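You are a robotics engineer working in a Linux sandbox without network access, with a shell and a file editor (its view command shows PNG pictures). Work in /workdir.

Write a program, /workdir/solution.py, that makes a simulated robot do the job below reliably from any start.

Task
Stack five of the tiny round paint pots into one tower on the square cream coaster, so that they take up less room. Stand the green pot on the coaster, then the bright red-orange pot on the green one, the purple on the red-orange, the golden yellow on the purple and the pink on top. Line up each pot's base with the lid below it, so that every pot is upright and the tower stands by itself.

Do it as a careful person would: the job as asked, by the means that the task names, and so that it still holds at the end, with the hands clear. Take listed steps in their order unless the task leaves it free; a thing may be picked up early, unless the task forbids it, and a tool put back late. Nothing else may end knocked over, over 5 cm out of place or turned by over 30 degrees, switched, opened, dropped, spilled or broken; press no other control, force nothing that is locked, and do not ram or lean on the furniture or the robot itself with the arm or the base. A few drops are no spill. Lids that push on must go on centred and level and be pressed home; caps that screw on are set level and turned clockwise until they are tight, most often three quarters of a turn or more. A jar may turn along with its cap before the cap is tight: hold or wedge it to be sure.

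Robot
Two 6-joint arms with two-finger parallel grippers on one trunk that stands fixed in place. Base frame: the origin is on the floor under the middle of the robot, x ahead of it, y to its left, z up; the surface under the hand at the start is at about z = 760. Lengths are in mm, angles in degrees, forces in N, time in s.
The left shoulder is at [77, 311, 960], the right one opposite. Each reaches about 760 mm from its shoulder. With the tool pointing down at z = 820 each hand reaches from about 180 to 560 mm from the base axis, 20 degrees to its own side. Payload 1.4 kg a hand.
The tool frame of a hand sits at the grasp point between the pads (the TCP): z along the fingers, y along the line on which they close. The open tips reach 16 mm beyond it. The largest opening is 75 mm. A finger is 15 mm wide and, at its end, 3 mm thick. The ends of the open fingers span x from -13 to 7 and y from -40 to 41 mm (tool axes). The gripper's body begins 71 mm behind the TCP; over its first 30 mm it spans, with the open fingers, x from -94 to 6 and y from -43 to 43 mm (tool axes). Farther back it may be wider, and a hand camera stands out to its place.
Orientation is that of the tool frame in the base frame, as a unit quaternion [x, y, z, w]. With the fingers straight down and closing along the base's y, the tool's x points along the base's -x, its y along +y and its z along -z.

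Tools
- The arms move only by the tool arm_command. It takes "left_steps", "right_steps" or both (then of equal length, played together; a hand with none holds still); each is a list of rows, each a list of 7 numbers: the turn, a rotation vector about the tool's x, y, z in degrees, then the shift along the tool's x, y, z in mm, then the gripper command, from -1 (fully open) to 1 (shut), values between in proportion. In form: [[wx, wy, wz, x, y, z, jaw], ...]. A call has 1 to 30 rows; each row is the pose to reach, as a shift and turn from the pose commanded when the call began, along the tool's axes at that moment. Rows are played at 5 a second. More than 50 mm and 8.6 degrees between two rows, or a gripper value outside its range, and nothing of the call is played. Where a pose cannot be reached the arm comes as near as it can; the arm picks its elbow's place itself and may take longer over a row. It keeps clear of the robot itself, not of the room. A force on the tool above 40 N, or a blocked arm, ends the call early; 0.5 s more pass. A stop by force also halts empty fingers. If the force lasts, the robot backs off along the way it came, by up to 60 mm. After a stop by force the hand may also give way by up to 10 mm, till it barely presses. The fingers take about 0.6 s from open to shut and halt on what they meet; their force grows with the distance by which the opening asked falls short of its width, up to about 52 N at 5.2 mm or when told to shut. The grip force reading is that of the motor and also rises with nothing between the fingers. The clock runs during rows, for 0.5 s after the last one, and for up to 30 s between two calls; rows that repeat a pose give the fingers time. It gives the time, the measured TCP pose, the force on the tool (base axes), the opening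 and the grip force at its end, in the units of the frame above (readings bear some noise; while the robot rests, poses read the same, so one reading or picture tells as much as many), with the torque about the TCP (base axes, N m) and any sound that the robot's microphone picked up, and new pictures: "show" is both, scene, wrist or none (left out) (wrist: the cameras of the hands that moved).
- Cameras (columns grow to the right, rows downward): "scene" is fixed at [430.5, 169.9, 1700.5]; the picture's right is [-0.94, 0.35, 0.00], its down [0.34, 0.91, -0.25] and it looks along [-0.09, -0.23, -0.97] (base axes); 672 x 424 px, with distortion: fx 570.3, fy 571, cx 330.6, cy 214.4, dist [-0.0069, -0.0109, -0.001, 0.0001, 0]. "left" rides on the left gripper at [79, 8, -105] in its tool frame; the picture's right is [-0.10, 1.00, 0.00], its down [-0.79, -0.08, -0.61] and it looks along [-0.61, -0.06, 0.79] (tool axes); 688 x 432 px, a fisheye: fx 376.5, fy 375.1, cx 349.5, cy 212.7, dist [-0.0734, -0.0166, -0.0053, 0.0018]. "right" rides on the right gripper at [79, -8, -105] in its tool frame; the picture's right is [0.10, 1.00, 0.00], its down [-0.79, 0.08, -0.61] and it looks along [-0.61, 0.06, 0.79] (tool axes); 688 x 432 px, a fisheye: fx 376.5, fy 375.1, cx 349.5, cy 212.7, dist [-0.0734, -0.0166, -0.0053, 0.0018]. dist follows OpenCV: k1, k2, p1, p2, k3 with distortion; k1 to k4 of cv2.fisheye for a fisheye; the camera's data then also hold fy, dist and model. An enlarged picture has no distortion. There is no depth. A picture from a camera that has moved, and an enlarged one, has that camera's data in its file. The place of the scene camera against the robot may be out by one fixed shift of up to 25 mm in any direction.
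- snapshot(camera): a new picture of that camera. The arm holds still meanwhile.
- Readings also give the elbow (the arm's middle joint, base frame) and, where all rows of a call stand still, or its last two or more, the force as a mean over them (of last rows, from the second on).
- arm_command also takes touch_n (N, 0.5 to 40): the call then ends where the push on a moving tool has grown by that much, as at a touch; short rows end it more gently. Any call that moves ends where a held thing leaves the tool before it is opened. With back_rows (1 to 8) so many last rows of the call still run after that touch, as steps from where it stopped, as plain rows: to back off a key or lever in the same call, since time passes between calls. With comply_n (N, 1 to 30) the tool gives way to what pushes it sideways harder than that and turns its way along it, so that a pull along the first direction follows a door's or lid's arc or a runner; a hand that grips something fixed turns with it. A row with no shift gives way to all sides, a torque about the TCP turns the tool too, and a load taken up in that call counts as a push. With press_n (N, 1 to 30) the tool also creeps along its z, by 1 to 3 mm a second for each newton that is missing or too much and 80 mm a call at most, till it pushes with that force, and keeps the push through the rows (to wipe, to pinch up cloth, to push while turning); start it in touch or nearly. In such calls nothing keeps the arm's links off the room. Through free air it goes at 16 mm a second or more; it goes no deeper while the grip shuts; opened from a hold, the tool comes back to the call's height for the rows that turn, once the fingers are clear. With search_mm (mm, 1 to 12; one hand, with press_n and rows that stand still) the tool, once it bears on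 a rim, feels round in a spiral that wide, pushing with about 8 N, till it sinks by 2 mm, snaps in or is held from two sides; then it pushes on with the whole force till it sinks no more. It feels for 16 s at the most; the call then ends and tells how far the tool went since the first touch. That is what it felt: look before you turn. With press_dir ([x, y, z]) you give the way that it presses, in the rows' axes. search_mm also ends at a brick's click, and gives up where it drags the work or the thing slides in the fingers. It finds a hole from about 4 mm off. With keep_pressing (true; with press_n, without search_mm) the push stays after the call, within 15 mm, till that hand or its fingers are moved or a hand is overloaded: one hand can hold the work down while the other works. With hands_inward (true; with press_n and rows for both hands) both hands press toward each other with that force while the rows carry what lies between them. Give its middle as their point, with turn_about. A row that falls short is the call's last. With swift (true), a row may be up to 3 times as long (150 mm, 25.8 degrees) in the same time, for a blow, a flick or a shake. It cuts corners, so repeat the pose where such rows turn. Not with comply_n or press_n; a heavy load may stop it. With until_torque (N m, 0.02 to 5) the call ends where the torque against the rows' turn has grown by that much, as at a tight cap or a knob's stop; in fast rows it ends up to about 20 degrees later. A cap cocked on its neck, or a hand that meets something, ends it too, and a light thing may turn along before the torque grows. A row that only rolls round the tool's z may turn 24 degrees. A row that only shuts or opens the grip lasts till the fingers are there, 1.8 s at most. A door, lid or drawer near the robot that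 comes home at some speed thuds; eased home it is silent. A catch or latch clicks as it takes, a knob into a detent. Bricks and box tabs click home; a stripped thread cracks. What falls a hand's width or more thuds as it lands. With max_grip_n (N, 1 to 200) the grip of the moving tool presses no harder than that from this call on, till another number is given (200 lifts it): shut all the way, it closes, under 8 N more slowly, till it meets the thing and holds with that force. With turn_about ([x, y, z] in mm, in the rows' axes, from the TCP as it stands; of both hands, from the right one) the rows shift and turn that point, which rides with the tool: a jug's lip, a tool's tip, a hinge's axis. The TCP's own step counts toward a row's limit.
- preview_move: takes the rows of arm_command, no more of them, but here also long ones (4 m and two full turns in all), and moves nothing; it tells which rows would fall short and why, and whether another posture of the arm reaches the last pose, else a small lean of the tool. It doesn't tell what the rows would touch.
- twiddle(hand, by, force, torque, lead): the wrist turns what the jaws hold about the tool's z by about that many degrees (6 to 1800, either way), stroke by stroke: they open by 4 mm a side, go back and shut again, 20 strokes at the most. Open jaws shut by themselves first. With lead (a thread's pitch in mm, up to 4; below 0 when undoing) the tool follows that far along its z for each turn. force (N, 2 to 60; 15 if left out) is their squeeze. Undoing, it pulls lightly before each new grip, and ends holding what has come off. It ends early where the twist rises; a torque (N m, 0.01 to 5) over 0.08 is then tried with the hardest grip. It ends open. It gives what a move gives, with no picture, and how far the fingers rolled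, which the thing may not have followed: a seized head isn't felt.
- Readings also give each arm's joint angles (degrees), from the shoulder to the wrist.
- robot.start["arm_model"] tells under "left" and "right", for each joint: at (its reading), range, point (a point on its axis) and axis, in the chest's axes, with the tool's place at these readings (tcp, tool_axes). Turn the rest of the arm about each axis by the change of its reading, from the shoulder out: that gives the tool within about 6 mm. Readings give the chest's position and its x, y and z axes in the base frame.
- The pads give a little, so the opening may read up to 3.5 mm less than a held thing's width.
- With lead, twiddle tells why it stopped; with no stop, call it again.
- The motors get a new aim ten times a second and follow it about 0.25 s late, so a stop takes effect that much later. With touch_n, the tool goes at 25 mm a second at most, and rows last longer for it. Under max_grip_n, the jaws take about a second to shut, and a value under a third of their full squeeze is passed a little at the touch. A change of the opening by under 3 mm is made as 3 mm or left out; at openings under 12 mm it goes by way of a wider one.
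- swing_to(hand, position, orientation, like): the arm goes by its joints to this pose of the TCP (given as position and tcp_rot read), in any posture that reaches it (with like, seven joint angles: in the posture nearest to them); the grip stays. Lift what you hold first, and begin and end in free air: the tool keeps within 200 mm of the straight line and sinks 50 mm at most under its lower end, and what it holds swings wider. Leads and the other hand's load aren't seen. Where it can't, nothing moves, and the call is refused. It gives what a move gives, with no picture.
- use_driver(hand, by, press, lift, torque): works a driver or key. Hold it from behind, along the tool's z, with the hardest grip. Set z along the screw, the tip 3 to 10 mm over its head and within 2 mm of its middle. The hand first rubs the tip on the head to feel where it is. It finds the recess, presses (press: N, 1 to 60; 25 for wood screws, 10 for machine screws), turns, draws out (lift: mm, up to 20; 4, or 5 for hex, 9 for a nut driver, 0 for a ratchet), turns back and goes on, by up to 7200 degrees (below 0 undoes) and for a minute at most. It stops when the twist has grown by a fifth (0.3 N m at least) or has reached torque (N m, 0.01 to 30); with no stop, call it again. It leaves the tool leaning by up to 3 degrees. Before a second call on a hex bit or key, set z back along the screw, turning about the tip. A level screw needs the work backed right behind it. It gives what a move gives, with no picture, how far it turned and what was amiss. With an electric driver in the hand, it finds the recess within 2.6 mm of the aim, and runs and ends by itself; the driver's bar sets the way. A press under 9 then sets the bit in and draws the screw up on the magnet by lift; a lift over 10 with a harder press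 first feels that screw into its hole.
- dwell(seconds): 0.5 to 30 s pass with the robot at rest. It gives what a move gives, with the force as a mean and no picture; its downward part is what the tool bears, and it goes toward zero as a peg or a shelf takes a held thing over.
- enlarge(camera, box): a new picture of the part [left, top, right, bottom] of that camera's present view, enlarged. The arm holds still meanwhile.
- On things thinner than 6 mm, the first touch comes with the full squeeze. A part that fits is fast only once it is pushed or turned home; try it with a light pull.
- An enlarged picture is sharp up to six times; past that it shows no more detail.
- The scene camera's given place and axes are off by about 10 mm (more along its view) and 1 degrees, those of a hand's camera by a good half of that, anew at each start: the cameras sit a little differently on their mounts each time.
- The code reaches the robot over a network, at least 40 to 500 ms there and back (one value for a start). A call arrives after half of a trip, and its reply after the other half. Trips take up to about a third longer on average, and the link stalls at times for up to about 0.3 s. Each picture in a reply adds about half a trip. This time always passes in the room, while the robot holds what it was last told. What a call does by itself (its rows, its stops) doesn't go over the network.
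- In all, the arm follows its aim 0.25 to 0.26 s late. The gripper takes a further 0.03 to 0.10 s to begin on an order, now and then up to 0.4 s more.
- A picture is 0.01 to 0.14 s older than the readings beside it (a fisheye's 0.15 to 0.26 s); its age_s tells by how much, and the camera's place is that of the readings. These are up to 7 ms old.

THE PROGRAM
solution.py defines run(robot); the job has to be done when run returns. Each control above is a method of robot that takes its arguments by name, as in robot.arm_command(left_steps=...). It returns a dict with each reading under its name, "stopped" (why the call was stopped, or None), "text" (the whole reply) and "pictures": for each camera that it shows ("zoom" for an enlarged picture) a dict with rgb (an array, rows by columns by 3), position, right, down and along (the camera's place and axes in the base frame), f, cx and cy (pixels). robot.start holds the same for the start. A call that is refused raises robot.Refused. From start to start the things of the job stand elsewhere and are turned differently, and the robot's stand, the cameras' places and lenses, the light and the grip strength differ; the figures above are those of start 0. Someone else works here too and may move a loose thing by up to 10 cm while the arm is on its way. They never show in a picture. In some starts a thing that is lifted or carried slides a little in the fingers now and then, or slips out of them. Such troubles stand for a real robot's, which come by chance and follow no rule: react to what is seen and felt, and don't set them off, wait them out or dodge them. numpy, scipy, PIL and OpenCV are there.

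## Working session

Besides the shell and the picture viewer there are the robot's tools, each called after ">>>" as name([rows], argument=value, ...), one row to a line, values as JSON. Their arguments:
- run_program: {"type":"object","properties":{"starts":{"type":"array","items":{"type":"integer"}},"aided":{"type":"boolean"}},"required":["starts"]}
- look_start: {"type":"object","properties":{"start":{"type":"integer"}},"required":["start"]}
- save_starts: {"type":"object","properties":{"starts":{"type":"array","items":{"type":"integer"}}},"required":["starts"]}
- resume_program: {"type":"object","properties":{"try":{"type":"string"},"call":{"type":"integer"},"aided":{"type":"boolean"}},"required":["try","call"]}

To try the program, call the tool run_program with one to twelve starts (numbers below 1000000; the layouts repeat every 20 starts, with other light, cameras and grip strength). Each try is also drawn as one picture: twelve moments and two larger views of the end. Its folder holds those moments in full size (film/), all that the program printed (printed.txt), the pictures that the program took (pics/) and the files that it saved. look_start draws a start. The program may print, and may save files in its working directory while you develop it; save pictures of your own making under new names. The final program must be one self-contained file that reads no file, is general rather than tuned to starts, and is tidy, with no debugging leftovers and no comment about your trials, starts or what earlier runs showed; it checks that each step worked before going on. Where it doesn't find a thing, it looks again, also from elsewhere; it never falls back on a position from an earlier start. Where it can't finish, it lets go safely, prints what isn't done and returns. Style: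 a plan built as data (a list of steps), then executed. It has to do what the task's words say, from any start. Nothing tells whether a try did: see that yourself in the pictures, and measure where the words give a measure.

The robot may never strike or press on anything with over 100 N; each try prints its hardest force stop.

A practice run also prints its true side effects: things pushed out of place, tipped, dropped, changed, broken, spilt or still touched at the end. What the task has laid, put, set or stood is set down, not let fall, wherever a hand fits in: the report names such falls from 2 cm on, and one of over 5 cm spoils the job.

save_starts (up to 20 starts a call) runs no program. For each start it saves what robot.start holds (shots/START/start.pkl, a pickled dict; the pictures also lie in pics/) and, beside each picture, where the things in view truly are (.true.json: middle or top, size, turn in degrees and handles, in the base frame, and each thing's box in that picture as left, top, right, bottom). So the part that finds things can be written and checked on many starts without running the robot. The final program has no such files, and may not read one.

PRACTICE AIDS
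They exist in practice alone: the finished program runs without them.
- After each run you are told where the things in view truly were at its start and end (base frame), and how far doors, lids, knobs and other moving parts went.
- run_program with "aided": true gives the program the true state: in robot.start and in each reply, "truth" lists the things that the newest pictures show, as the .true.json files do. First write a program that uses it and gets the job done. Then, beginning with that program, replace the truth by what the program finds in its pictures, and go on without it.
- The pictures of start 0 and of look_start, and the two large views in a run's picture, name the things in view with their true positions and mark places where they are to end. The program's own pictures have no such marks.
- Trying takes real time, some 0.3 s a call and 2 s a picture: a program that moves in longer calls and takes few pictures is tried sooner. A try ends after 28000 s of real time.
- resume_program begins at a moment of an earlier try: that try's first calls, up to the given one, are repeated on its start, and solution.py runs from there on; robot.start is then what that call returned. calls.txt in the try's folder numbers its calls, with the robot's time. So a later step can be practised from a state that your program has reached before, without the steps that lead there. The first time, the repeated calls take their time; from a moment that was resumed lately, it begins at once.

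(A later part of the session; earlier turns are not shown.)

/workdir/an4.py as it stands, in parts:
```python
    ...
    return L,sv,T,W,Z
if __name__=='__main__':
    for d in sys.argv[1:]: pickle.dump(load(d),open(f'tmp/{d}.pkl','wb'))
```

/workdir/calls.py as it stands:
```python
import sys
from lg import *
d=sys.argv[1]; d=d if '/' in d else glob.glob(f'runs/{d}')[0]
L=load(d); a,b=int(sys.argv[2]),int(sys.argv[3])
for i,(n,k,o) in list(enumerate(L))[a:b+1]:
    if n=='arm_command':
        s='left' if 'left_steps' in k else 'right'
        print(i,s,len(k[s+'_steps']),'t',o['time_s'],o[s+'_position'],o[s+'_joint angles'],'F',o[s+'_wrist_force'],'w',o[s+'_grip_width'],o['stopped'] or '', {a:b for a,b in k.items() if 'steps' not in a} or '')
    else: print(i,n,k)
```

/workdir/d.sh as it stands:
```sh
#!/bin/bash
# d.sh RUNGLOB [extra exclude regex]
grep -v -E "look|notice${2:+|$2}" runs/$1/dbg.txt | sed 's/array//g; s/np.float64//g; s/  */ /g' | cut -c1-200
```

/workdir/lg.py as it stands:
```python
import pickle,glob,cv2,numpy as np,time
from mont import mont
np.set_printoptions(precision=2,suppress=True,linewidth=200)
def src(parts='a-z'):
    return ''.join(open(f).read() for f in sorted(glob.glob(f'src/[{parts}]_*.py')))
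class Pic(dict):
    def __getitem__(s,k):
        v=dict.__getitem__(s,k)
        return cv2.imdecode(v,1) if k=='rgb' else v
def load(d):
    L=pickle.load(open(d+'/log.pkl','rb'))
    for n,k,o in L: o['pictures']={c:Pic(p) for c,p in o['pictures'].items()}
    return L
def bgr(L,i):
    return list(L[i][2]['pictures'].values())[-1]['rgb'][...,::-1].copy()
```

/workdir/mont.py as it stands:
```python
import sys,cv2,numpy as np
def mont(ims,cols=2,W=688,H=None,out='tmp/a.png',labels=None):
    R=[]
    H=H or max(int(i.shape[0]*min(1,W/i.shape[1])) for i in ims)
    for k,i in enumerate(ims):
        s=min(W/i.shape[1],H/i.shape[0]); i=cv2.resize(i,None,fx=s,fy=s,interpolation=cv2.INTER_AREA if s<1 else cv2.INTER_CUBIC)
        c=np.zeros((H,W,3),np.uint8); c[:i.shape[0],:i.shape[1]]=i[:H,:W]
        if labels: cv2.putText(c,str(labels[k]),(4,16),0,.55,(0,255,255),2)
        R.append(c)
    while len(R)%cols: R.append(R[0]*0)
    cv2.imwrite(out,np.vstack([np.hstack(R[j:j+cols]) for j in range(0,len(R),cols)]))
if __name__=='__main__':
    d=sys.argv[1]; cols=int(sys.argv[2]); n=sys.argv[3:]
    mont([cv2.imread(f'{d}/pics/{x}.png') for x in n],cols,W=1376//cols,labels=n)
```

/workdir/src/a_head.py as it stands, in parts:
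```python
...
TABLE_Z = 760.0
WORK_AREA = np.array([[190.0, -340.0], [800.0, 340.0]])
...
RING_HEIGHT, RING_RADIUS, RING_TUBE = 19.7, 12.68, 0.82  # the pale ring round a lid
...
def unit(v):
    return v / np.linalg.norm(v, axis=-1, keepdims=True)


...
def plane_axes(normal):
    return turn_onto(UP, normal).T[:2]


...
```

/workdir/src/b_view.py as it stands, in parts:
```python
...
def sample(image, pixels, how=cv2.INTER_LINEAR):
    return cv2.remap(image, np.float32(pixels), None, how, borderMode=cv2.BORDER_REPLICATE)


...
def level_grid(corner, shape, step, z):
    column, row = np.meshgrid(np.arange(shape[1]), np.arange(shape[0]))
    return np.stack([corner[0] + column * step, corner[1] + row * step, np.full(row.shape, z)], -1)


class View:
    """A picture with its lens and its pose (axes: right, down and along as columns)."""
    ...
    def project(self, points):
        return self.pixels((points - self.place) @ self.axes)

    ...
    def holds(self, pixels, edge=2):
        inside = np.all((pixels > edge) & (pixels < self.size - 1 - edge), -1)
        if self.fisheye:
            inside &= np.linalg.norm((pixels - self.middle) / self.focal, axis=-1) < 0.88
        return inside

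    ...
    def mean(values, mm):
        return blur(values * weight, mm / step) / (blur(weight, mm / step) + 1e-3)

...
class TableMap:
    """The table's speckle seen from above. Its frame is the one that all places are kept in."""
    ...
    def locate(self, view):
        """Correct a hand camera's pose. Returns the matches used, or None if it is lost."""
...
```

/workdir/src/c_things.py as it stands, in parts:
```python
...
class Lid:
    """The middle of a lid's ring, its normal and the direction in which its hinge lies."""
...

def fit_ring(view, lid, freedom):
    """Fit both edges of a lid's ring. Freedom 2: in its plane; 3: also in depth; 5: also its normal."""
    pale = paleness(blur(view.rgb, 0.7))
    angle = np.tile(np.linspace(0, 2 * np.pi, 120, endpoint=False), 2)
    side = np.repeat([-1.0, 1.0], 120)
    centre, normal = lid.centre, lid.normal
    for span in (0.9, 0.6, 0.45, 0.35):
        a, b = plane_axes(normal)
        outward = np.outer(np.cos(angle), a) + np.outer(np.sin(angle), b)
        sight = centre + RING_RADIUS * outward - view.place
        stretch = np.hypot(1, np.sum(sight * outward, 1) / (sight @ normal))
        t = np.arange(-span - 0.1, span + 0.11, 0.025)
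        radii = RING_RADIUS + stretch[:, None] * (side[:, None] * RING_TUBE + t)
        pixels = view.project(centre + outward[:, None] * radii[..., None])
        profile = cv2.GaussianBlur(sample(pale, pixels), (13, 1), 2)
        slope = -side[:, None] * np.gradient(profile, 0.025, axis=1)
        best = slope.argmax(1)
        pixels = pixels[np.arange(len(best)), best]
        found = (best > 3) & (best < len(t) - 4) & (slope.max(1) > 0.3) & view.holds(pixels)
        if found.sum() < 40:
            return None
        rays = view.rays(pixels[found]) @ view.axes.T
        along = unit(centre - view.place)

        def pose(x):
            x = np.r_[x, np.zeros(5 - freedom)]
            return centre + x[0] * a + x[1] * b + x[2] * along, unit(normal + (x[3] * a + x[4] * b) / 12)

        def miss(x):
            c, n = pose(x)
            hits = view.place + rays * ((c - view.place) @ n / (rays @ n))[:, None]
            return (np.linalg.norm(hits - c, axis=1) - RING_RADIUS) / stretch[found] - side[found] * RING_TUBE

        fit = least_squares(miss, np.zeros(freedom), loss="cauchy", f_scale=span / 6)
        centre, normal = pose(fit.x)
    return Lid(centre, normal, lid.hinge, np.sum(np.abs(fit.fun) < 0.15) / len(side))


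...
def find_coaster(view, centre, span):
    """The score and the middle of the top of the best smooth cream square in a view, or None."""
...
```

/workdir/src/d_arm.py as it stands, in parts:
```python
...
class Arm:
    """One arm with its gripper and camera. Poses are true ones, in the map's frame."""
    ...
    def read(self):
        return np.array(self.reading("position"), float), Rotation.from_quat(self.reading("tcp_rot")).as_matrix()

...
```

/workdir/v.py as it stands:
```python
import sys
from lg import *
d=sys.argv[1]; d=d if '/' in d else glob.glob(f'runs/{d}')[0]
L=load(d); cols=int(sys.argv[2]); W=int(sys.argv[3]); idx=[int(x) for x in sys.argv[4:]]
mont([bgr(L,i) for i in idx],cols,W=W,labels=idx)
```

```bash
cd /workdir && ./d.sh 013_start0 held | tail -n +20
```

```text
[72] lower 5.0 [1.56 1.76 5.3 ] [5.6, 3.1, -0.1]
[75] lower 5.0 [-3.15 -0.95 2.95] [-0.9, -0.9, -1.1]
[78] lower 5.0 [1.06 0.87 6.85] [6.2, 4.0, 0.2]
[81] lower -1.0 [ 0.43 -0.15 -0.19] [-2.4, 0.0, 0.8]
[83] STEP check ['green']
[85] measure green (([484.38, -63.16, 787.56]), ([ 0.38, -0.16, -0.14]), 0.75, 'green')
[85] CHECK green [ 0.38 -0.16 -0.14]
[85] STEP pick ['red-orange']
[85] grip red-orange [((20.2), 'left', (44.0), (-30.0), 75), ((5.2), 'right', (28.0), (-20.0), 65)]
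[89] measure red-orange (([604.07, -48.26, 779.55]), ([-4.26, 2.16, -0.15]), 0.83, 'red-orange')
[93] measure red-orange (([604.1 , -48.36, 779.47]), ([ 0.03, -0.1 , -0.09]), 0.85, 'red-orange')
[95] descend [ 2.64 -2.16 2.83]
[97] descend [-1.74 0.85 -0.11]
[100] STEP place ['red-orange']
[100] setting 1.6 0.0
[105] measure green (([484.32, -63.12, 787.64]), ([-0.06, 0.03, 0.08]), 0.55, 'green')
[108] lower 14.0 [-2.85 -0.19 12.33] [0.8, -0.7, -1.2]
[111] lower 14.0 [ 2.7 2.53 16.77] [2.3, 1.5, 0.4]
[114] lower 14.0 [-1.68 -0.68 13.29] [3.1, 2.4, -0.3]
[117] lower 5.0 [-0.26 -0.69 5.43] [-2.0, -1.5, -1.8]
[120] lower -1.0 [ 1.95 0.82 -0.35] [-0.1, -0.3, -0.2]
[123] lower 5.0 [ 0.28 -0.74 5.16] [0.4, 0.4, -0.6]
[126] lower -1.0 [ 0.02 -0.51 0.74] [3.2, 1.0, -0.6]
[128] STEP check ['red-orange']
[130] measure red-orange (([484.15, -62.38, 807.38]), ([-0.16, 0.74, -0.26]), 0.78, 'red-orange')
[130] CHECK red-orange [-0.16 0.74 -0.26]
[130] STEP pick ['purple']
[130] grip purple [((4.1), 'left', (28.0), (-60.0), 75), ((6.9), 'right', (36.0), (-20.0), 65)]
[135] measure purple (([498.69, 100.39, 779.85]), ([-2.46, -0.15, 0.15]), 0.85, 'purple')
[139] measure purple (([497.95, 100.41, 779.19]), ([-0.75, 0.01, -0.66]), 0.86, 'purple')
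[141] descend [-0.68 -1.62 1.21]
[143] descend [-1.5 -0.95 1.26]
[146] STEP place ['purple']
[146] setting 1.5 0.0
[151] measure red-orange (([484.46, -62.31, 807.59]), ([0.3 , 0.08, 0.21]), 0.71, 'red-orange')
[154] lower 14.0 [-0.57 -0.26 11.76] [-7.2, 6.6, -1.2]
[157] lower 5.0 [ 0.15 -0.68 5.49] [-0.8, 0.2, -0.3]
[160] lower -1.0 [-0.8 0.65 0.91] [3.5, -3.3, 0.6]
[163] lower -2.5 [ 0.27 -0.26 -0.19] [1.3, -1.8, 0.1]
[165] STEP check ['purple']
[167] measure purple (([484.28, -61.65, 827.37]), ([-0.18, 0.65, -0.22]), 0.81, 'purple')
[167] CHECK purple [-0.18 0.65 -0.22]
[167] STEP pick ['yellow']
[167] grip yellow [((2.5), 'left', (24.0), (-60.0), 75), ((1.0), 'right', (0.0), (120.0), 75)]
[173] measure yellow (([384.92, 29.78, 779.51]), ([-1.84, 0.14, -0.19]), 0.89, 'yellow')
[177] measure yellow (([384.8 , 29.58, 779.43]), ([-0.12, -0.2 , -0.08]), 0.88, 'yellow')
[179] descend [0.39 0.71 0.09]
[182] STEP place ['yellow']
[182] setting 0.0 0.0
[187] measure purple (([483.36, -62.12, 827.13]), ([-0.92, -0.47, -0.24]), 0.57, 'purple')
[190] lower 14.0 [-0.59 -0.64 13.48] [-1.5, -2.1, -1.7]
[193] lower 5.0 [0.01 0.09 3.3 ] [7.8, 4.2, 0.2]
[196] lower -1.0 [ 1.56 0.87 -1.02] [6.8, 5.0, 2.6]
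[199] lower 5.0 [1.01 0.46 4.79] [4.0, 3.1, 0.2]
[202] lower -1.0 [-0. -0.6 1.8] [2.0, 2.1, -0.7]
[205] lower -2.5 [ 0.66 -0.42 -0.22] [-3.0, -1.8, -1.1]
[207] STEP check ['yellow']
[209] measure yellow (([484.16, -62.65, 847.07]), ([ 0.79, -0.53, -0.06]), 0.85, 'yellow')
[209] CHECK yellow [ 0.79 -0.53 -0.06]
[209] STEP pick ['pink']
[209] grip pink [((42.8), 'left', (40.0), (-40.0), 82), ((0.1), 'right', (4.0), (-60.0), 78)]
[215] measure pink (([ 548.25, -104.46, 779.56]), ([-2.58, 3.46, -0.14]), 0.88, 'pink')
[219] measure pink (([ 548.25, -104.34, 779.76]), ([0. , 0.12, 0.2 ]), 0.9, 'pink')
[221] descend [-1.36 0.3 -4.29]
[223] descend [ 0.48 -2.35 2.92]
[225] descend [-0.24 0.47 -1.11]
[228] STEP place ['pink']
[228] setting 0.0 0.0
[233] measure yellow (([485.22, -62.28, 847.53]), ([1.07, 0.36, 0.46]), 0.69, 'yellow')
[236] lower 14.0 [ 0.88 -1.3 12.4 ] [-7.1, -5.0, -3.0]
[239] lower 5.0 [-0.41 0.5 3.3 ] [6.3, 3.0, 0.2]
[242] lower -1.0 [-0.86 0.75 0.1 ] [-8.5, -3.6, -1.7]
[245] lower 5.0 [0.22 1.62 4.61] [5.3, 2.3, 1.3]
[248] lower 5.0 [-1.01 0.27 4.56] [0.1, 0.6, -0.6]
[251] lower -1.0 [-1.14 0.48 0.78] [-5.1, -3.2, -1.4]
[253] STEP check ['pink']
[255] measure pink (([483.99, -61.58, 867.28]), ([-1.24, 0.7 , -0.24]), 0.86, 'pink')
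[255] CHECK pink [-1.24 0.7 -0.24]
[255] STEP clear []
```

```bash
cd /workdir && python3 calls.py 013_start10 64 70; python3 calls.py 013_start6 77 83; python3 v.py 013_start6 3 520 61 64 68 77 81 54
```

```text
64 right 4 t 100.6 [482.5, -21.3, 794.0] [28.7, 66.1, 0.0, 45.0, 67.1, 90.1, 70.8] F [-4.4, -2.9, -0.9] w 56.5  
65 right 6 t 102.4 [480.9, -22.8, 826.3] [28.7, 65.2, 0.0, 39.4, 74.2, 90.1, 70.7] F [-6.0, -2.8, -3.0] w 56.5  
66 snapshot {'camera': 'right'}
67 enlarge {'camera': 'right', 'box': [265, 86, 410, 231]}
68 right 30 t 110.3 [486.1, -49.8, 804.6] [28.9, 77.3, 0.0, 20.2, 80.6, 89.4, 14.8] F [-0.3, -0.9, 4.3] w 56.5  
69 right 30 t 111.7 [480.5, -43.8, 777.8] [29.2, 82.8, 0.0, 15.4, 81.3, 87.2, 13.3] F [-1.0, -0.3, 1.1] w 56.5 stopped in row 5 (right hand): the force on the tool passed its limit at 42 N (the readings are from after the stop); the commanded pose is now the measured one 
77 enlarge {'camera': 'left', 'box': [264, 144, 419, 299]}
78 left 4 t 139.9 [571.3, -17.4, 789.4] [31.6, 73.4, 0.0, 33.5, 44.3, 89.3, 0.8] F [-0.7, 0.2, -0.3] w 55.6  
79 left 6 t 141.9 [575.9, -20.1, 844.4] [31.6, 73.7, 0.0, 21.1, 54.6, 89.3, 0.7] F [-3.9, 3.1, 1.1] w 55.6  
80 snapshot {'camera': 'left'}
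81 enlarge {'camera': 'left', 'box': [266, 27, 409, 169]}
82 left 30 t 150.8 [584.1, 280.3, 952.0] [0.1, 69.4, 0.0, 1.2, 88.2, 85.8, 8.3] F [-0.4, 1.2, -0.1] w 55.6 stopped in row 30 (left hand): the arm was blocked; the commanded pose is now the measured one 
```

View /workdir/tmp/a.png

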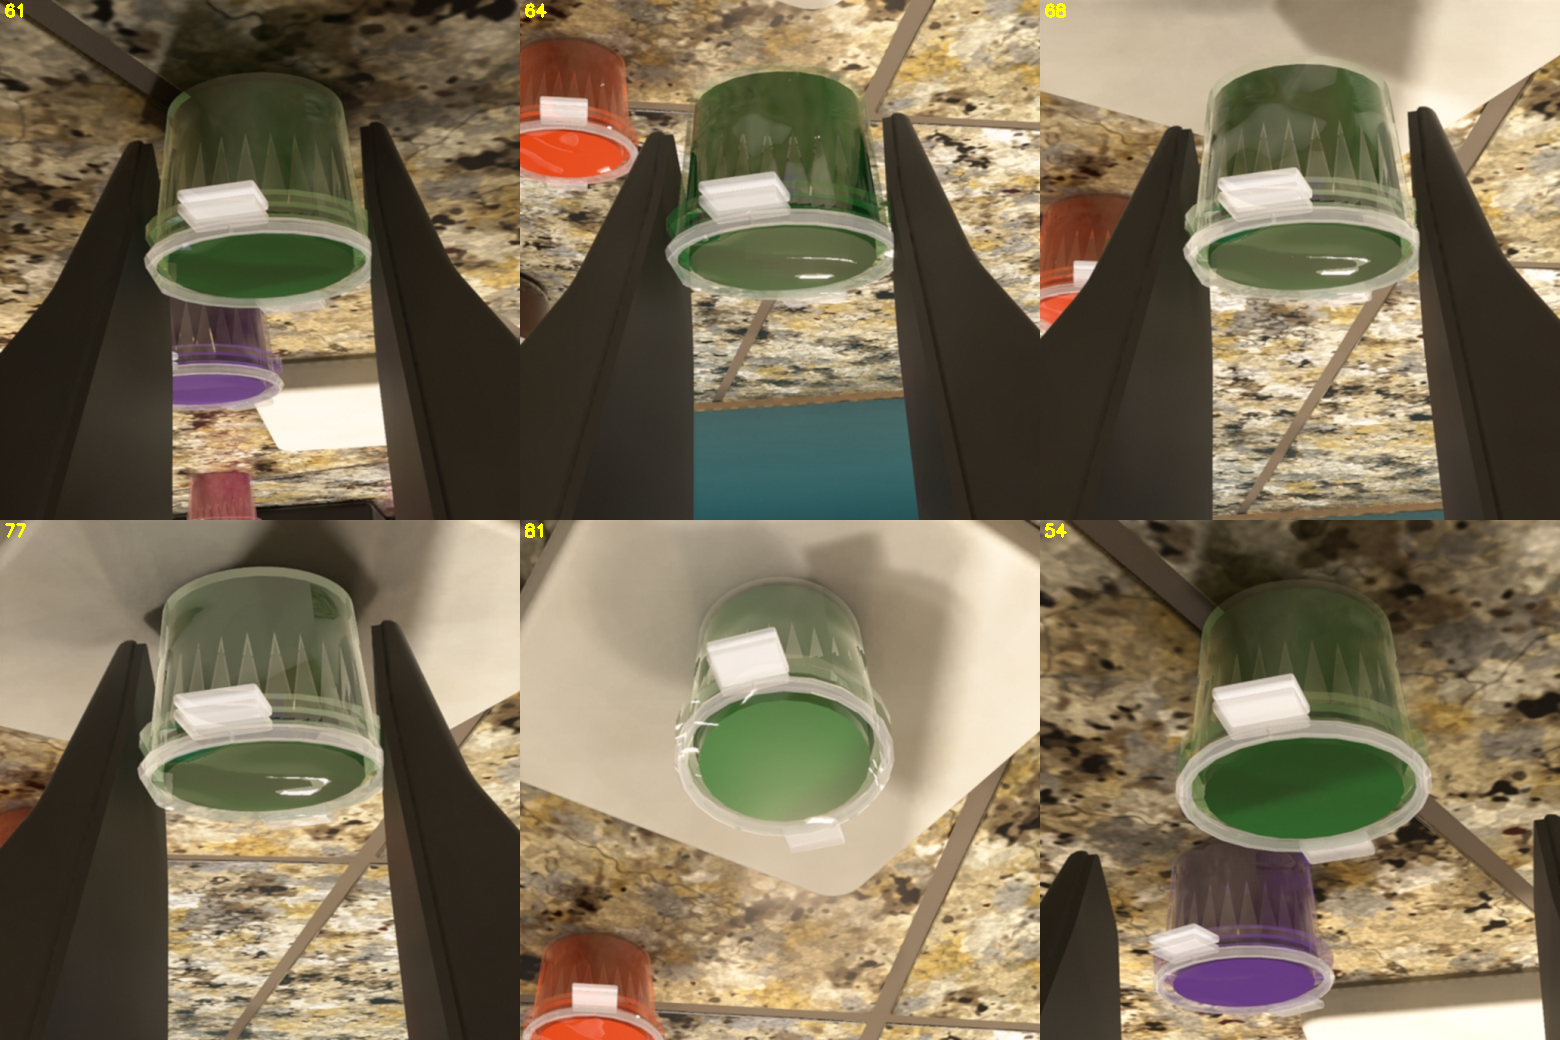

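```bash
cd /workdir && cat > exp/h1.py <<'E'
import sys; sys.path.insert(0,'.')
from lg import *
def dbg(*a): pass
exec(src('a-f'))
L=load(glob.glob('runs/013_start6')[0])
def toolview(i,side,mount):
    o=L[i][2]; v=View(o['pictures']['zoom'])
    arm=Arm(type('R',(),{'start':L[0][2]})(),side)
    v.place,v.axes=np.array(mount),arm.mount_axes
    return v
def draw(v,lid,img,col):
    a,b=plane_axes(lid.normal); ang=np.linspace(0,2*np.pi,200); out=np.outer(np.cos(ang),a)+np.outer(np.sin(ang),b)
    sight=lid.centre+RING_RADIUS*out-v.place
    st=np.hypot(1,np.sum(sight*out,1)/(sight@lid.normal))
    for s in (-1,1):
        px=v.project(lid.centre+out*(RING_RADIUS+s*st*RING_TUBE)[:,None])
        for p in px: cv2.circle(img,(int(p[0]*16),int(p[1]*16)),10,col,-1,cv2.LINE_AA,4)
ims=[]
for i,c in ((61,(-2.2,0,3.5)),(64,(-2.2,0,3.5)),(68,(-2.2,0,3.5)),(77,(-2.2,0,3.5))):
    v=toolview(i,'left',[75.57,9.8,-94.59]); print(v.size)
    lid=Lid(np.array(c),unit(np.array([-.52,-.02,-.86])))
    img=v.rgb[...,::-1].copy()
    for k in range(4):
        lid=fit_ring(v,lid,5); print(i,lid.centre,lid.normal,lid.quality)
    draw(v,lid,img,(0,0,255))
    p=v.project(lid.centre).astype(int); ims.append(img[p[1]-110:p[1]+110,p[0]-200:p[0]+200])
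cv2.imwrite('tmp/a.png',cv2.resize(np.vstack([np.hstack(ims[:2]),np.hstack(ims[2:])]),None,fx=2,fy=2,interpolation=cv2.INTER_CUBIC))
E
python3 exp/h1.py
```

```text
[688 688]
61 [-3.87 -0.3   4.41] [-0.51 -0.02 -0.86] 0.6166666666666667
61 [-3.83 -0.3   4.37] [-0.51 -0.02 -0.86] 0.6208333333333333
61 [-3.85 -0.3   4.4 ] [-0.51 -0.02 -0.86] 0.6083333333333333
61 [-3.87 -0.31  4.42] [-0.51 -0.02 -0.86] 0.6041666666666666
[688 688]
64 [-6.67 -0.99  7.9 ] [-0.49 -0.01 -0.87] 0.475
64 [-6.71 -1.    7.96] [-0.49 -0.01 -0.87] 0.4708333333333333
64 [-6.6  -0.96  7.81] [-0.49 -0.01 -0.87] 0.4625
64 [-7.07 -1.07  8.41] [-0.49 -0.01 -0.87] 0.4708333333333333
[688 688]
68 [-4.24 -0.36  4.71] [-0.51 -0.   -0.86] 0.5708333333333333
68 [-9.38 -1.06 11.22] [-0.48 -0.   -0.87] 0.49583333333333335
68 [-9.37 -1.07 11.21] [-0.48 -0.   -0.88] 0.49166666666666664
68 [-9.35 -1.07 11.19] [-0.48 -0.   -0.88] 0.49583333333333335
[688 688]
77 [-4.1  -0.36  4.57] [-0.51 -0.01 -0.86] 0.5666666666666667
77 [-9.28 -1.11 11.13] [-0.49 -0.   -0.87] 0.49166666666666664
77 [-9.21 -1.12 11.05] [-0.49 -0.   -0.87] 0.49166666666666664
77 [-9.13 -1.1  10.94] [-0.49  0.   -0.87] 0.5125
```

View /workdir/tmp/a.png

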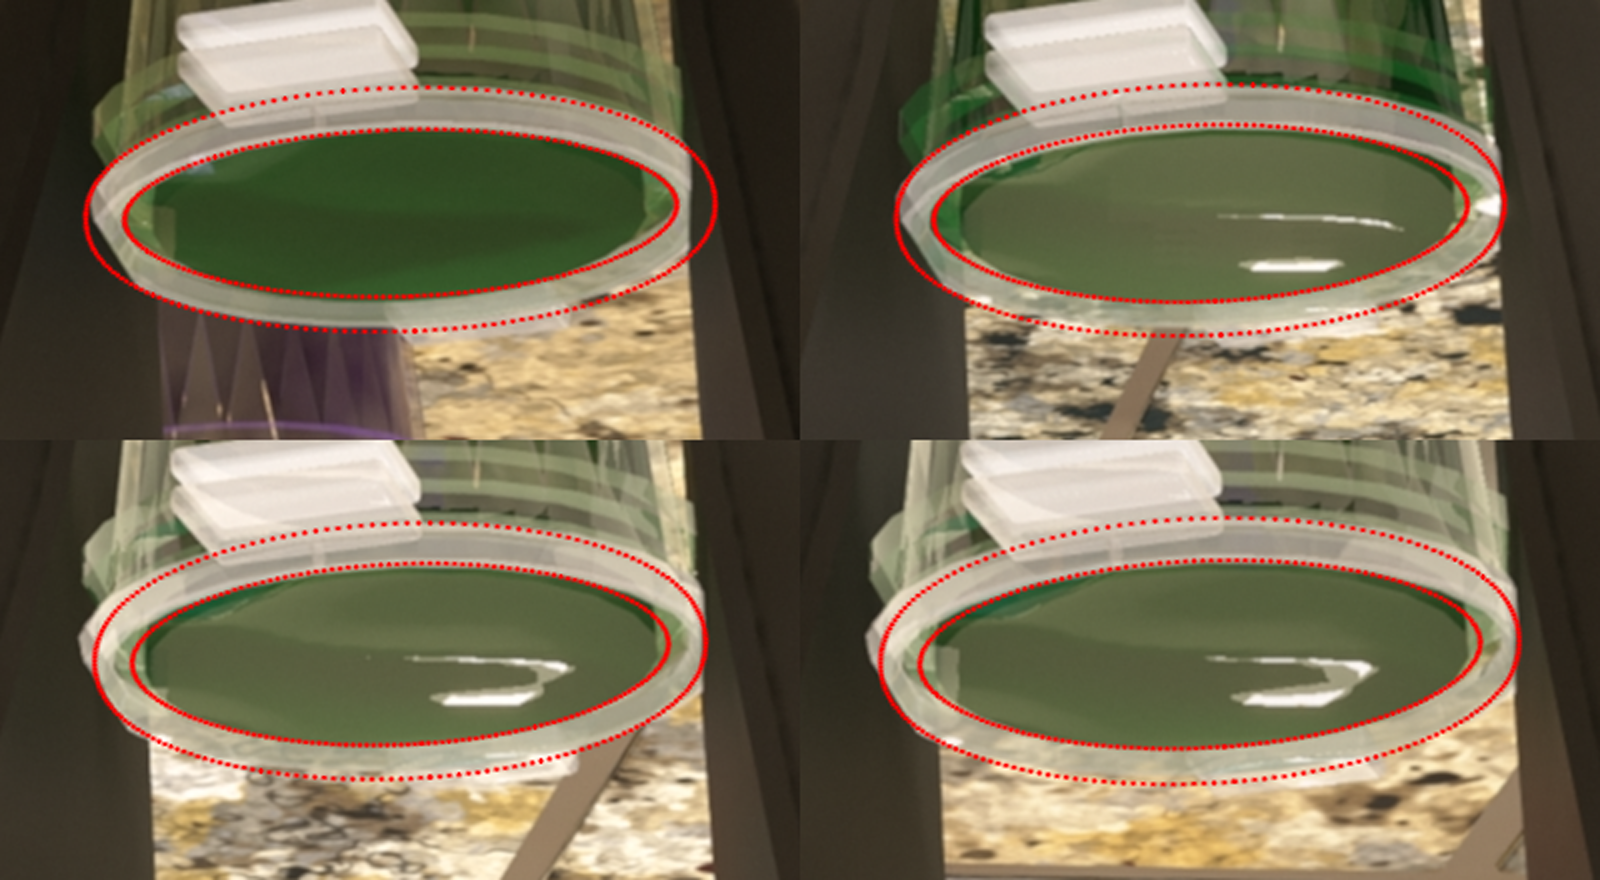

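```bash
cd /workdir && cat > tr.py <<'E'
import sys
from lg import *
for d in sorted(glob.glob(f'runs/{sys.argv[1]}')):
    L=load(d); last={}; print(d)
    for i,(n,k,o) in enumerate(L):
        for t in o.get('truth') or []:
            if 'size' not in t: continue
            c=np.array(t['centre']); key=t['name']
            if key in ('lid',): continue
            if key in last and (np.linalg.norm(c-last[key][1])>float(sys.argv[2]) or abs(t['tilt']-last[key][2])>8):
                hands=[np.round(o[s+'_position']) for s in ('left','right')]
                near=min(hands,key=lambda h:np.linalg.norm(h-c))
                if np.linalg.norm(near-c)>35 or len(sys.argv)>3: print(' ',last[key][0],'->',i,key,last[key][1],c,'yaw',t['yaw'],'tilt',t['tilt'],'hand',near)
            last[key]=(i,c,t['tilt'])
E
python3 tr.py '013*' 4; python3 calls.py 013_start4 33 44;  python3 calls.py 013_start6 30 42
```

```text
runs/013_start0
  31 -> 32 green paint pot [396.  99. 769.] [423.  29. 769.] yaw 136.0 tilt 0 hand [397. 106. 813.]
runs/013_start10
  67 -> 68 square clay coaster [484. -30. 764.] [482. -35. 764.] yaw -127.0 tilt 0 hand [486. -50. 805.]
runs/013_start4
  40 -> 41 green paint pot [431. 134. 769.] [510. 168. 769.] yaw 141.0 tilt 0 hand [429. 140. 804.]
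runs/013_start6
  30 -> 31 green paint pot [431.  64. 769.] [511. 109. 769.] yaw 119.0 tilt 0 hand [429.  67. 820.]
  81 -> 82 purple paint pot [516.  49. 769.] [473.  79. 769.] yaw 135.0 tilt 0 hand [584. 280. 952.]
33 snapshot {'camera': 'right'}
34 right 19 t 83.3 [213.2, -520.7, 1008.3] [-53.7, 9.7, 0.0, 87.7, 83.4, 89.6, -11.5] F [-1.3, 3.0, -2.3] w 75.0  
35 left 23 t 88.8 [436.6, 138.8, 830.9] [23.4, 37.1, 0.0, 88.8, 46.2, 82.4, -32.9] F [-0.1, -0.3, 1.8] w 75.0  
36 left 2 t 90.3 [435.7, 139.0, 830.4] [23.5, 37.1, 0.0, 89.0, 46.2, 82.5, -32.9] F [-0.9, 0.3, 0.9] w 45.9  
37 snapshot {'camera': 'left'}
38 enlarge {'camera': 'left', 'box': [247, 47, 413, 213]}
39 snapshot {'camera': 'left'}
40 enlarge {'camera': 'left', 'box': [249, 47, 414, 213]}
41 left 10 t 96.9 [428.7, 139.6, 803.5] [23.6, 39.0, 0.0, 92.3, 41.8, 81.9, -33.6] F [-0.1, -0.3, 0.3] w 45.9  
42 left 7 t 99.2 [428.4, 139.0, 798.1] [23.8, 39.6, 0.0, 92.8, 40.9, 82.0, -33.8] F [-0.3, -0.1, -0.4] w 45.9  
43 snapshot {'camera': 'left'}
44 enlarge {'camera': 'left', 'box': [284, 119, 414, 249]}
30 snapshot {'camera': 'right'}
31 right 24 t 68.5 [428.9, 67.1, 820.4] [49.1, 63.6, 0.0, 43.7, 69.5, 117.8, 86.5] F [6.6, 9.7, 0.1] w 74.9  
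32 right 2 t 69.8 [427.3, 65.6, 818.4] [49.2, 63.6, 0.0, 44.1, 69.5, 117.8, 86.5] F [5.1, 5.3, 0.0] w 46.0  
33 snapshot {'camera': 'right'}
34 enlarge {'camera': 'right', 'box': [254, 22, 468, 237]}
35 right 18 t 75.3 [410.3, 87.4, 925.3] [42.5, 60.1, 0.0, 27.3, 83.8, 87.9, 80.0] F [6.8, 6.8, 1.8] w 46.0  
36 snapshot {'camera': 'right'}
37 enlarge {'camera': 'right', 'box': [200, 0, 490, 290]}
38 enlarge {'camera': 'right', 'box': [20, 0, 310, 290]}
39 enlarge {'camera': 'right', 'box': [380, 0, 670, 290]}
40 right 27 t 83.9 [238.4, -515.6, 1011.5] [-49.2, 12.4, 0.0, 83.7, 84.8, 89.1, -11.3] F [-2.3, 2.8, -2.0] w 46.0  
41 left 25 t 89.6 [515.9, 112.8, 844.0] [17.1, 42.2, 0.0, 79.8, 38.1, 63.3, -48.7] F [0.3, 0.9, 1.2] w 74.9  
42 left 2 t 90.9 [516.1, 112.6, 843.9] [17.1, 42.2, 0.0, 79.8, 38.0, 63.3, -48.8] F [-0.5, -0.4, 1.1] w 46.0  
```

```bash
cd /workdir && cat > tmp/r.py <<'E'
from lg import *
L=load(glob.glob('runs/013_start6')[0])
from scipy.spatial.transform import Rotation as R
o=L[81][2]; p=np.array(o['left_position']); A=R.from_quat(o['left_tcp_rot']).as_matrix()
for r in L[82][1]['left_steps']:
    print((p+A@r[3:6]).round(), round(np.degrees(np.arccos(-(A@R.from_rotvec(np.radians(r[:3])).as_matrix())[2,2]))),end=' | ')
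E
python3 tmp/r.py
```

```text
Traceback (most recent call last):
  File "/workdir/tmp/r.py", line 4, in <module>
    o=L[81][2]; p=np.array(o['left_position']); A=R.from_quat(o['left_tcp_rot']).as_matrix()
                           ~^^^^^^^^^^^^^^^^^
KeyError: 'left_position'
```

```bash
cd /workdir && sed -i 's/L\[81\]/L[79]/' tmp/r.py && python3 tmp/r.py
```

```text
[572. -17. 863.] 30 | [567. -14. 882.] 30 | [555.  -7. 860.] 26 | [542.   1. 839.] 21 | [528.  10. 820.] 16 | [513.  19. 803.] 11 | [499.  28. 787.] 7 | [484.  37. 772.] 2 | [466.  48. 773.] 3 | [448.  59. 776.] 8 | [465.  51. 793.] 3 | [481.  43. 812.] 2 | [497.  36. 832.] 7 | [512.  29. 855.] 13 | [526.  23. 879.] 18 | [539.  18. 904.] 23 | [545.  22. 925.] 26 | [548.  28. 945.] 30 | [541.  40. 947.] 29 | [533.  53. 948.] 29 | [518.  77. 951.] 27 | [502. 102. 954.] 26 | [487. 127. 957.] 25 | [472. 151. 960.] 23 | [457. 176. 963.] 22 | [442. 200. 966.] 20 | [427. 225. 969.] 19 | [412. 249. 972.] 18 | [397. 274. 975.] 16 | [382. 298. 978.] 15 | 
```

```bash
cd /workdir && python3 - <<'E'
p='src/c_things.py'; s=open(p).read()
s=s.replace('''def fit_ring(view, lid, freedom):
    """Fit both edges of a lid's ring. Freedom 2: in its plane; 3: also in depth; 5: also its normal."""''','''def fit_ring(view, lid, freedom, pinch=np.zeros(3)):
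    """Fit both edges of a lid's ring, but for the parts that pads closed along pinch cover.

    Freedom 2: in its plane; 3: also in depth; 5: also its normal.
    """''')
s=s.replace("""        found = (best > 3) & (best < len(t) - 4) & (slope.max(1) > 0.3) & view.holds(pixels)
""","""        bare = (side < 0) | (np.abs(outward @ pinch) < 0.82)
        found = bare & (best > 3) & (best < len(t) - 4) & (slope.max(1) > 0.3) & view.holds(pixels)
""")
s=s.replace("np.sum(np.abs(fit.fun) < 0.15) / len(side))","np.sum(np.abs(fit.fun) < 0.15) / bare.sum())")
open(p,'w').write(s)
E
cat > exp/h2.py <<'E'
import sys,re; sys.path.insert(0,'.')
from lg import *
def dbg(*a): pass
exec(src('a-f'))
def data(run):
    d=glob.glob('runs/'+run)[0]; L=load(d); mounts={}; out=[]; cur=None
    for line in open(d+'/dbg.txt'):
        nums=lambda t:[float(x) for x in re.findall(r'-?\d+\.?\d*(?:e-?\d+)?',t.replace('float64',''))]
        i=int(line[1:line.index(']')]) if line.startswith('[') else 0
        if ' mount ' in line: mounts[line.split()[2]]=nums(line.split('[')[2])[:3]
        if 'STEP pick' in line: cur=[]; out.append(cur)
        if ' held (' in line:
            side=L[i][1]['camera']; v=View(L[i][2]['pictures']['zoom'])
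            arm=Arm(type('R',(),{'start':L[0][2]})(),side); v.place,v.axes=np.array(mounts[side]),arm.mount_axes
            n=nums(line.split('held')[1]); cur.append((i,v,Lid(np.array(n[:3]),unit(np.array(n[3:6])))))
    return [o for o in out if o]
if __name__=='__main__':
  for run in sys.argv[1:]:
    for grp in data(run):
        first=grp[0][2]; sight=unit(first.centre-grp[0][1].place)
        print(run,'tilt',round(np.degrees(np.arcsin(-first.normal[0]))),first.centre)
        for pinch in (np.zeros(3),np.array([0,1.,0])):
          for off in (0,-3,3):
            r=[]
            for i,v,_ in grp:
                lid=Lid(first.centre+off*sight,first.normal)
                for k in range(3): lid=lid and fit_ring(v,lid,5,pinch)
                r.append(((lid.centre-first.centre)@sight,lid.quality) if lid else (np.nan,0))
            r=np.array(r); print('  ',pinch[1],off,r[:,0].round(1),r[:,1].mean().round(2))
E
python3 exp/h2.py 013_start6 013_start0
```

```text
013_start6 tilt 31 [-3.82 -0.29  4.34]
   0.0 0 [0.  5.1 8.9 8.3 8.5 8.6] 0.52
   0.0 -3 [0.  5.1 8.8 8.2 0.7 8.6] 0.53
   0.0 3 [0.1 5.1 8.8 7.8 8.7 8.7] 0.52
   1.0 0 [ 0.4  2.4  0.3  0.6 12.1  0.5] 0.6
   1.0 -3 [ 0.5  2.4  0.3  0.9 12.6  0.6] 0.6
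   1.0 3 [ 0.5  2.4 12.9 12.8 12.1 12.7] 0.55
013_start0 tilt 8 [-2.17  0.37  7.  ]
   0.0 0 [ 0.1  0.  -0.  -0.1  0.  -0.1 -0.   0.  -0. ] 0.68
   0.0 -3 [ 0.  0.  0. -0. -0.  0. -0. -0. -0.] 0.68
   0.0 3 [ 0.1  4.6  7.  14.4  6.9  7.   7.2 13.4  7.1] 0.55
   1.0 0 [-0.  -0.  -0.1 -0.1 -0.1 -0.1 -0.1 -0.2 -0.1] 0.77
   1.0 -3 [-0.   0.  -0.1 -0.1 -0.1 -0.  -0.1 -0.1 -0.1] 0.77
   1.0 3 [-0.   4.  -0.1 15.7 -0.1 -0.1  7.4 -0.1  7.4] 0.7
013_start0 tilt 28 [0.7  0.36 7.81]
   0.0 0 [0.1 0.3 0.2 0.3 0.1 0.4 0.2 0.3 0.3] 0.7
   0.0 -3 [0.1 0.3 0.2 0.2 0.1 0.3 0.2 0.3 0.3] 0.7
   0.0 3 [ 0.   0.2  0.2  0.2  0.2  0.3 11.8  0.3 12.1] 0.65
   1.0 0 [0.1 0.2 0.2 0.4 0.1 0.4 0.3 0.3 0.3] 0.77
   1.0 -3 [0.1 0.2 0.2 0.4 0.1 0.4 0.3 0.4 0.3] 0.77
   1.0 3 [0.1 0.2 0.2 0.4 0.1 0.4 0.3 0.3 0.3] 0.77
013_start0 tilt 27 [-2.94 -0.12  5.21]
   0.0 0 [0.1 0.2 0.4 0.5 0.3 0.4] 0.75
   0.0 -3 [0.1 0.1 0.4 0.4 0.3 0.4] 0.75
   0.0 3 [9.7 0.2 0.5 0.4 0.3 0.4] 0.71
   1.0 0 [0.  0.1 0.3 0.3 0.2 0.2] 0.84
   1.0 -3 [0.  0.1 0.4 0.3 0.2 0.2] 0.83
   1.0 3 [0.  0.1 0.3 0.3 0.3 0.2] 0.84
013_start0 tilt 0 [-2.07  0.38  6.15]
   0.0 0 [-0.   0.2 -0.   0.1 -0.1  0.1 -0.1  0.1] 0.74
   0.0 -3 [ 0.   0.1 -0.1  0.1 -0.   0.2  0.   0.1] 0.75
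   0.0 3 [ 0.   4.6 -0.1  3.7  3.   3.1  4.3  3.4] 0.64
   1.0 0 [-0.   0.2 -0.   0.1 -0.   0.2 -0.   0.1] 0.85
   1.0 -3 [-0.   0.2 -0.   0.2 -0.   0.2  0.   0.1] 0.85
   1.0 3 [-0.   4.5  3.   3.3  2.4  2.6  2.4  2.7] 0.7
013_start0 tilt 4 [-2.33  0.36  6.54]
   0.0 0 [0.  0.1 0.2 0.1 0.1 0.1 0.1 0. ] 0.76
   0.0 -3 [-0.  -0.   0.1  0.1  0.1  0.1  0.2  0.1] 0.77
   0.0 3 [-0.   0.   0.1  2.5  1.6  2.6  2.   2.8] 0.65
   1.0 0 [-0.  -0.   0.1  0.1  1.9  0.   0.   0. ] 0.84
   1.0 -3 [-0.  -0.   0.   0.1  0.1  0.1  0.1  0.1] 0.86
   1.0 3 [ 0.  -0.   0.   2.3  2.2  2.3  1.8  2.1] 0.74
```

```bash
cd /workdir && sed -i 's/def fit_ring(view, lid, freedom, pinch=np.zeros(3)):/def fit_ring(view, lid, freedom, pinch=np.zeros(3), spans=(0.9, 0.6, 0.45, 0.35)):/; s/for span in (0.9, 0.6, 0.45, 0.35):/for span in spans:/' src/c_things.py && cat > exp/h3.py <<'E'
exec(open('exp/h2.py').read().split("if __name__")[0])
for run in sys.argv[1:]:
    for grp in data(run):
        first=grp[0][2]; sight=unit(first.centre-grp[0][1].place)
        print(run,'tilt',round(np.degrees(np.arcsin(-first.normal[0]))),first.centre)
        for i,v,_ in grp[:6:2]:
            r=[]; t=time.time()
            for off in (-8,-4,0,4,8,12):
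                lid=fit_ring(v,Lid(first.centre+off*sight,first.normal),5,np.array([0,1.,0]),(0.4,0.3,0.3))
                r.append('%5.1f %.2f'%((lid.centre-first.centre)@sight,lid.quality) if lid else '    -     ')
            print('  ',i,' | '.join(r),round(time.time()-t,2))
E
python3 exp/h3.py 013_start6 013_start0
```

```text
013_start6 tilt 31 [-3.82 -0.29  4.34]
   61   0.3 0.63 |   0.4 0.61 |   0.3 0.63 |   0.4 0.60 |  12.3 0.52 |  12.1 0.53 0.22
   68  -4.4 0.54 |   0.3 0.64 |   0.3 0.67 |   0.4 0.66 |  12.2 0.51 |  13.3 0.57 0.17
   74  -1.5 0.55 |   0.3 0.62 |   0.5 0.65 |   0.8 0.63 |  11.5 0.49 |  13.1 0.53 0.18
013_start0 tilt 8 [-2.17  0.37  7.  ]
   56  -2.5 0.45 |  -0.0 0.91 |  -0.0 0.89 |  -0.0 0.90 |  17.0 0.49 |  16.3 0.49 0.14
   63  -4.1 0.48 |  -0.2 0.83 |  -0.2 0.83 |  -0.1 0.83 |  16.0 0.58 |  18.0 0.52 0.14
   69  -2.3 0.40 |  -0.1 0.77 |  -0.1 0.77 |  -0.1 0.79 |  16.0 0.56 |  17.9 0.56 0.18
013_start0 tilt 28 [0.7  0.36 7.81]
   100  -0.1 0.80 |   0.1 0.84 |   0.1 0.84 |   0.0 0.83 |   0.0 0.82 |  14.4 0.54 0.15
   108   0.3 0.77 |   0.3 0.76 |   0.2 0.76 |   0.4 0.76 |   0.3 0.77 |  14.7 0.57 0.16
   114   0.0 0.78 |   0.2 0.78 |   0.1 0.79 |   0.2 0.76 |   0.1 0.77 |  14.3 0.57 0.18
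013_start0 tilt 27 [-2.94 -0.12  5.21]
   146   0.0 0.82 |   0.0 0.82 |   0.0 0.77 |  -0.0 0.78 |   7.3 0.54 |  13.5 0.57 0.18
   154   0.3 0.84 |   0.2 0.85 |   0.3 0.87 |   0.2 0.84 |   0.3 0.85 |  13.4 0.52 0.16
   160   0.2 0.83 |   0.2 0.82 |   0.2 0.82 |   0.2 0.83 |   0.2 0.81 |  13.8 0.55 0.15
013_start0 tilt 0 [-2.07  0.38  6.15]
   182  -7.8 0.35 |  -0.0 0.89 |   0.0 0.87 |   0.0 0.88 |   8.9 0.37 |  15.1 0.45 0.15
   190  -9.1 0.32 |  -0.0 0.86 |  -0.0 0.83 |  -0.1 0.84 |   8.4 0.33 |  13.9 0.59 0.19
   196  -8.5 0.33 |  -0.0 0.84 |  -0.0 0.85 |   0.0 0.85 |   7.5 0.36 |  13.7 0.60 0.15
013_start0 tilt 4 [-2.33  0.36  6.54]
   228  -7.7 0.41 |  -0.0 0.88 |   0.0 0.87 |  -0.0 0.88 |  13.0 0.52 |  14.0 0.51 0.15
   236  -2.3 0.50 |   0.2 0.89 |   0.1 0.89 |   0.1 0.89 |  13.7 0.48 |  15.6 0.38 0.16
   242  -6.6 0.31 |   0.1 0.84 |   0.1 0.84 |   1.6 0.65 |  13.2 0.52 |  13.8 0.51 0.16
```

```bash
cd /workdir && python3 v.py 013_start0 4 380 107 116 125 156 192 204 238 62; python3 - <<'E'
import json,glob
seen={}
for s in range(20):
    for f in glob.glob(f'/workdir/shots/{s}/pics/*.true.json'):
        d=json.load(open(f)); d=d if isinstance(d,list) else d.get('things',d)
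        for t in d:
            c=t.get('centre') or t.get('middle')
            if c and 'size' in t: seen.setdefault(t['name'],{})[s]=(c,t['size'],t.get('foot_top_z'))
for n,v in seen.items():
    s=min(v); print(n,len(v),s,v[s])
E
```

```text
green paint pot 20 0 ([396.0, 99.0, 769.0], [24.0, 24.0, 18.0], [760.0, 777.0])
square clay coaster 20 0 ([467.0, -79.0, 764.0], [70.0, 70.0, 8.0], [760.0, 768.0])
orange paint pot 20 0 ([587.0, -64.0, 769.0], [24.0, 24.0, 18.0], [760.0, 777.0])
purple paint pot 20 0 ([481.0, 85.0, 769.0], [24.0, 24.0, 18.0], [760.0, 777.0])
yellow paint pot 20 0 ([368.0, 14.0, 769.0], [24.0, 24.0, 18.0], [760.0, 777.0])
pink paint pot 20 0 ([530.0, -120.0, 769.0], [24.0, 24.0, 18.0], [760.0, 777.0])
tea light carton 20 0 ([381.0, -327.0, 794.0], [60.0, 60.0, 68.0], [760.0, 828.0])
lid 20 0 ([442.0, -360.0, 868.0], [24.0, 24.0, 16.0], [860.0, 876.0])
oil bottle 20 0 ([442.0, -360.0, 816.0], [40.0, 40.0, 113.0], [760.0, 873.0])
toffee bag 20 0 ([525.0, -320.0, 785.0], [200.0, 88.0, 49.0], [760.0, 809.0])
sticky note pad 2 6 ([643.0, -291.0, 784.0], [76.0, 76.0, 4.0], [782.0, 786.0])
```

View /workdir/tmp/a.png

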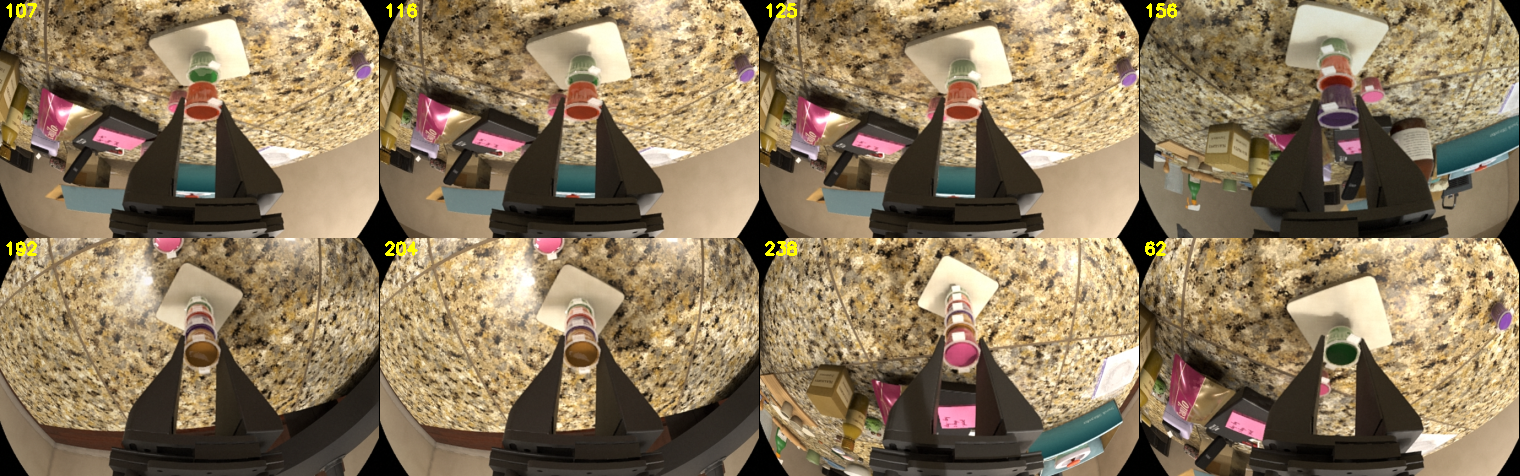

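```bash
cd /workdir && cat > exp/m1.py <<'E'
import sys; sys.path.insert(0,'.')
from lg import *
def dbg(*a): pass
exec(src('a-f'))
L=load(glob.glob('runs/013_start0')[0])
seen={}
for n,k,o in L:
    for t in o.get('truth') or []:
        if 'size' in t: seen[t['name']]=(t['centre'],t['foot_top_z'][1])
print({k:v for k,v in seen.items() if 100<v[0][0]<900 and abs(v[0][1])<600 and 'paint' not in k or 'brown' in k})
ims=[]
for run in ('013_start0','013_start4','013_start6','013_start10'):
    L=load(glob.glob('runs/'+run)[0])
    tiles=[View(o['pictures']['zoom']) for n,k,o in L[:20] if n=='enlarge' and k['camera']=='scene']
    whole=[View(o['pictures']['scene']) for n,k,o in L[:20] if n=='snapshot' and k['camera']=='scene'][0]
    pts=level_grid(WORK_AREA[0]-70,(410,375),2,TABLE_Z)
    top=sample(whole.rgb,whole.project(pts))*whole.holds(whole.project(pts))[...,None]
    ims.append(np.ascontiguousarray(top[...,::-1]))
    if run=='013_start0':
        tm=TableMap(tiles)
        for i in (62,71,80,107,116,125,156,162,192,204,238,250):
            if L[i][0]!='snapshot': continue
            v=View(L[i][2]['pictures'][L[i][1]['camera']]); ok=tm.locate(v); t=time.time()
            print(i,ok is not None,find_coaster(v,np.array([486,-66]),25),round(time.time()-t,2))
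cv2.imwrite('tmp/a.png',np.hstack(ims))
E
python3 exp/m1.py
```

```text
{'square clay coaster': ([467.0, -79.0, 764.0], 768.0), 'tea light carton': ([381.0, -327.0, 794.0], 828.0), 'lid': ([442.0, -360.0, 868.0], 876.0), 'oil bottle': ([442.0, -360.0, 816.0], 873.0), 'toffee bag': ([525.0, -320.0, 785.0], 809.0), 'brown paint pot': ([435.0, -647.0, 769.0], 777.0), 'craft moss': ([491.0, -429.0, 772.0], 784.0), 'wooden bead': ([508.0, -477.0, 769.0], 775.0), 'vitamin bottle': ([663.0, -199.0, 823.0], 886.0), 'sticky note pad': ([607.0, -255.0, 784.0], 786.0), 'laptop docking station': ([612.0, -285.0, 771.0], 782.0)}
62 True (0.26075776312961596, array([471., -61., 768.])) 0.1
71 True (0.19321858671586745, array([471., -61., 768.])) 0.1
80 True (0.19677062183049096, array([471., -61., 768.])) 0.1
107 True (0.3465120672648437, array([470., -62., 768.])) 0.1
116 True (0.32065171096527784, array([470., -62., 768.])) 0.1
125 True (0.3179572927561247, array([470., -62., 768.])) 0.09
156 True (0.34104396184502006, array([471., -61., 768.])) 0.09
162 True (0.32011668064025867, array([471., -61., 768.])) 0.09
192 True (0.3036079371123886, array([472., -62., 768.])) 0.09
204 True (0.3270521257079063, array([472., -62., 768.])) 0.09
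238 True (0.3442245481500962, array([471., -61., 768.])) 0.09
250 True (0.33159991324648785, array([471., -61., 768.])) 0.09
```

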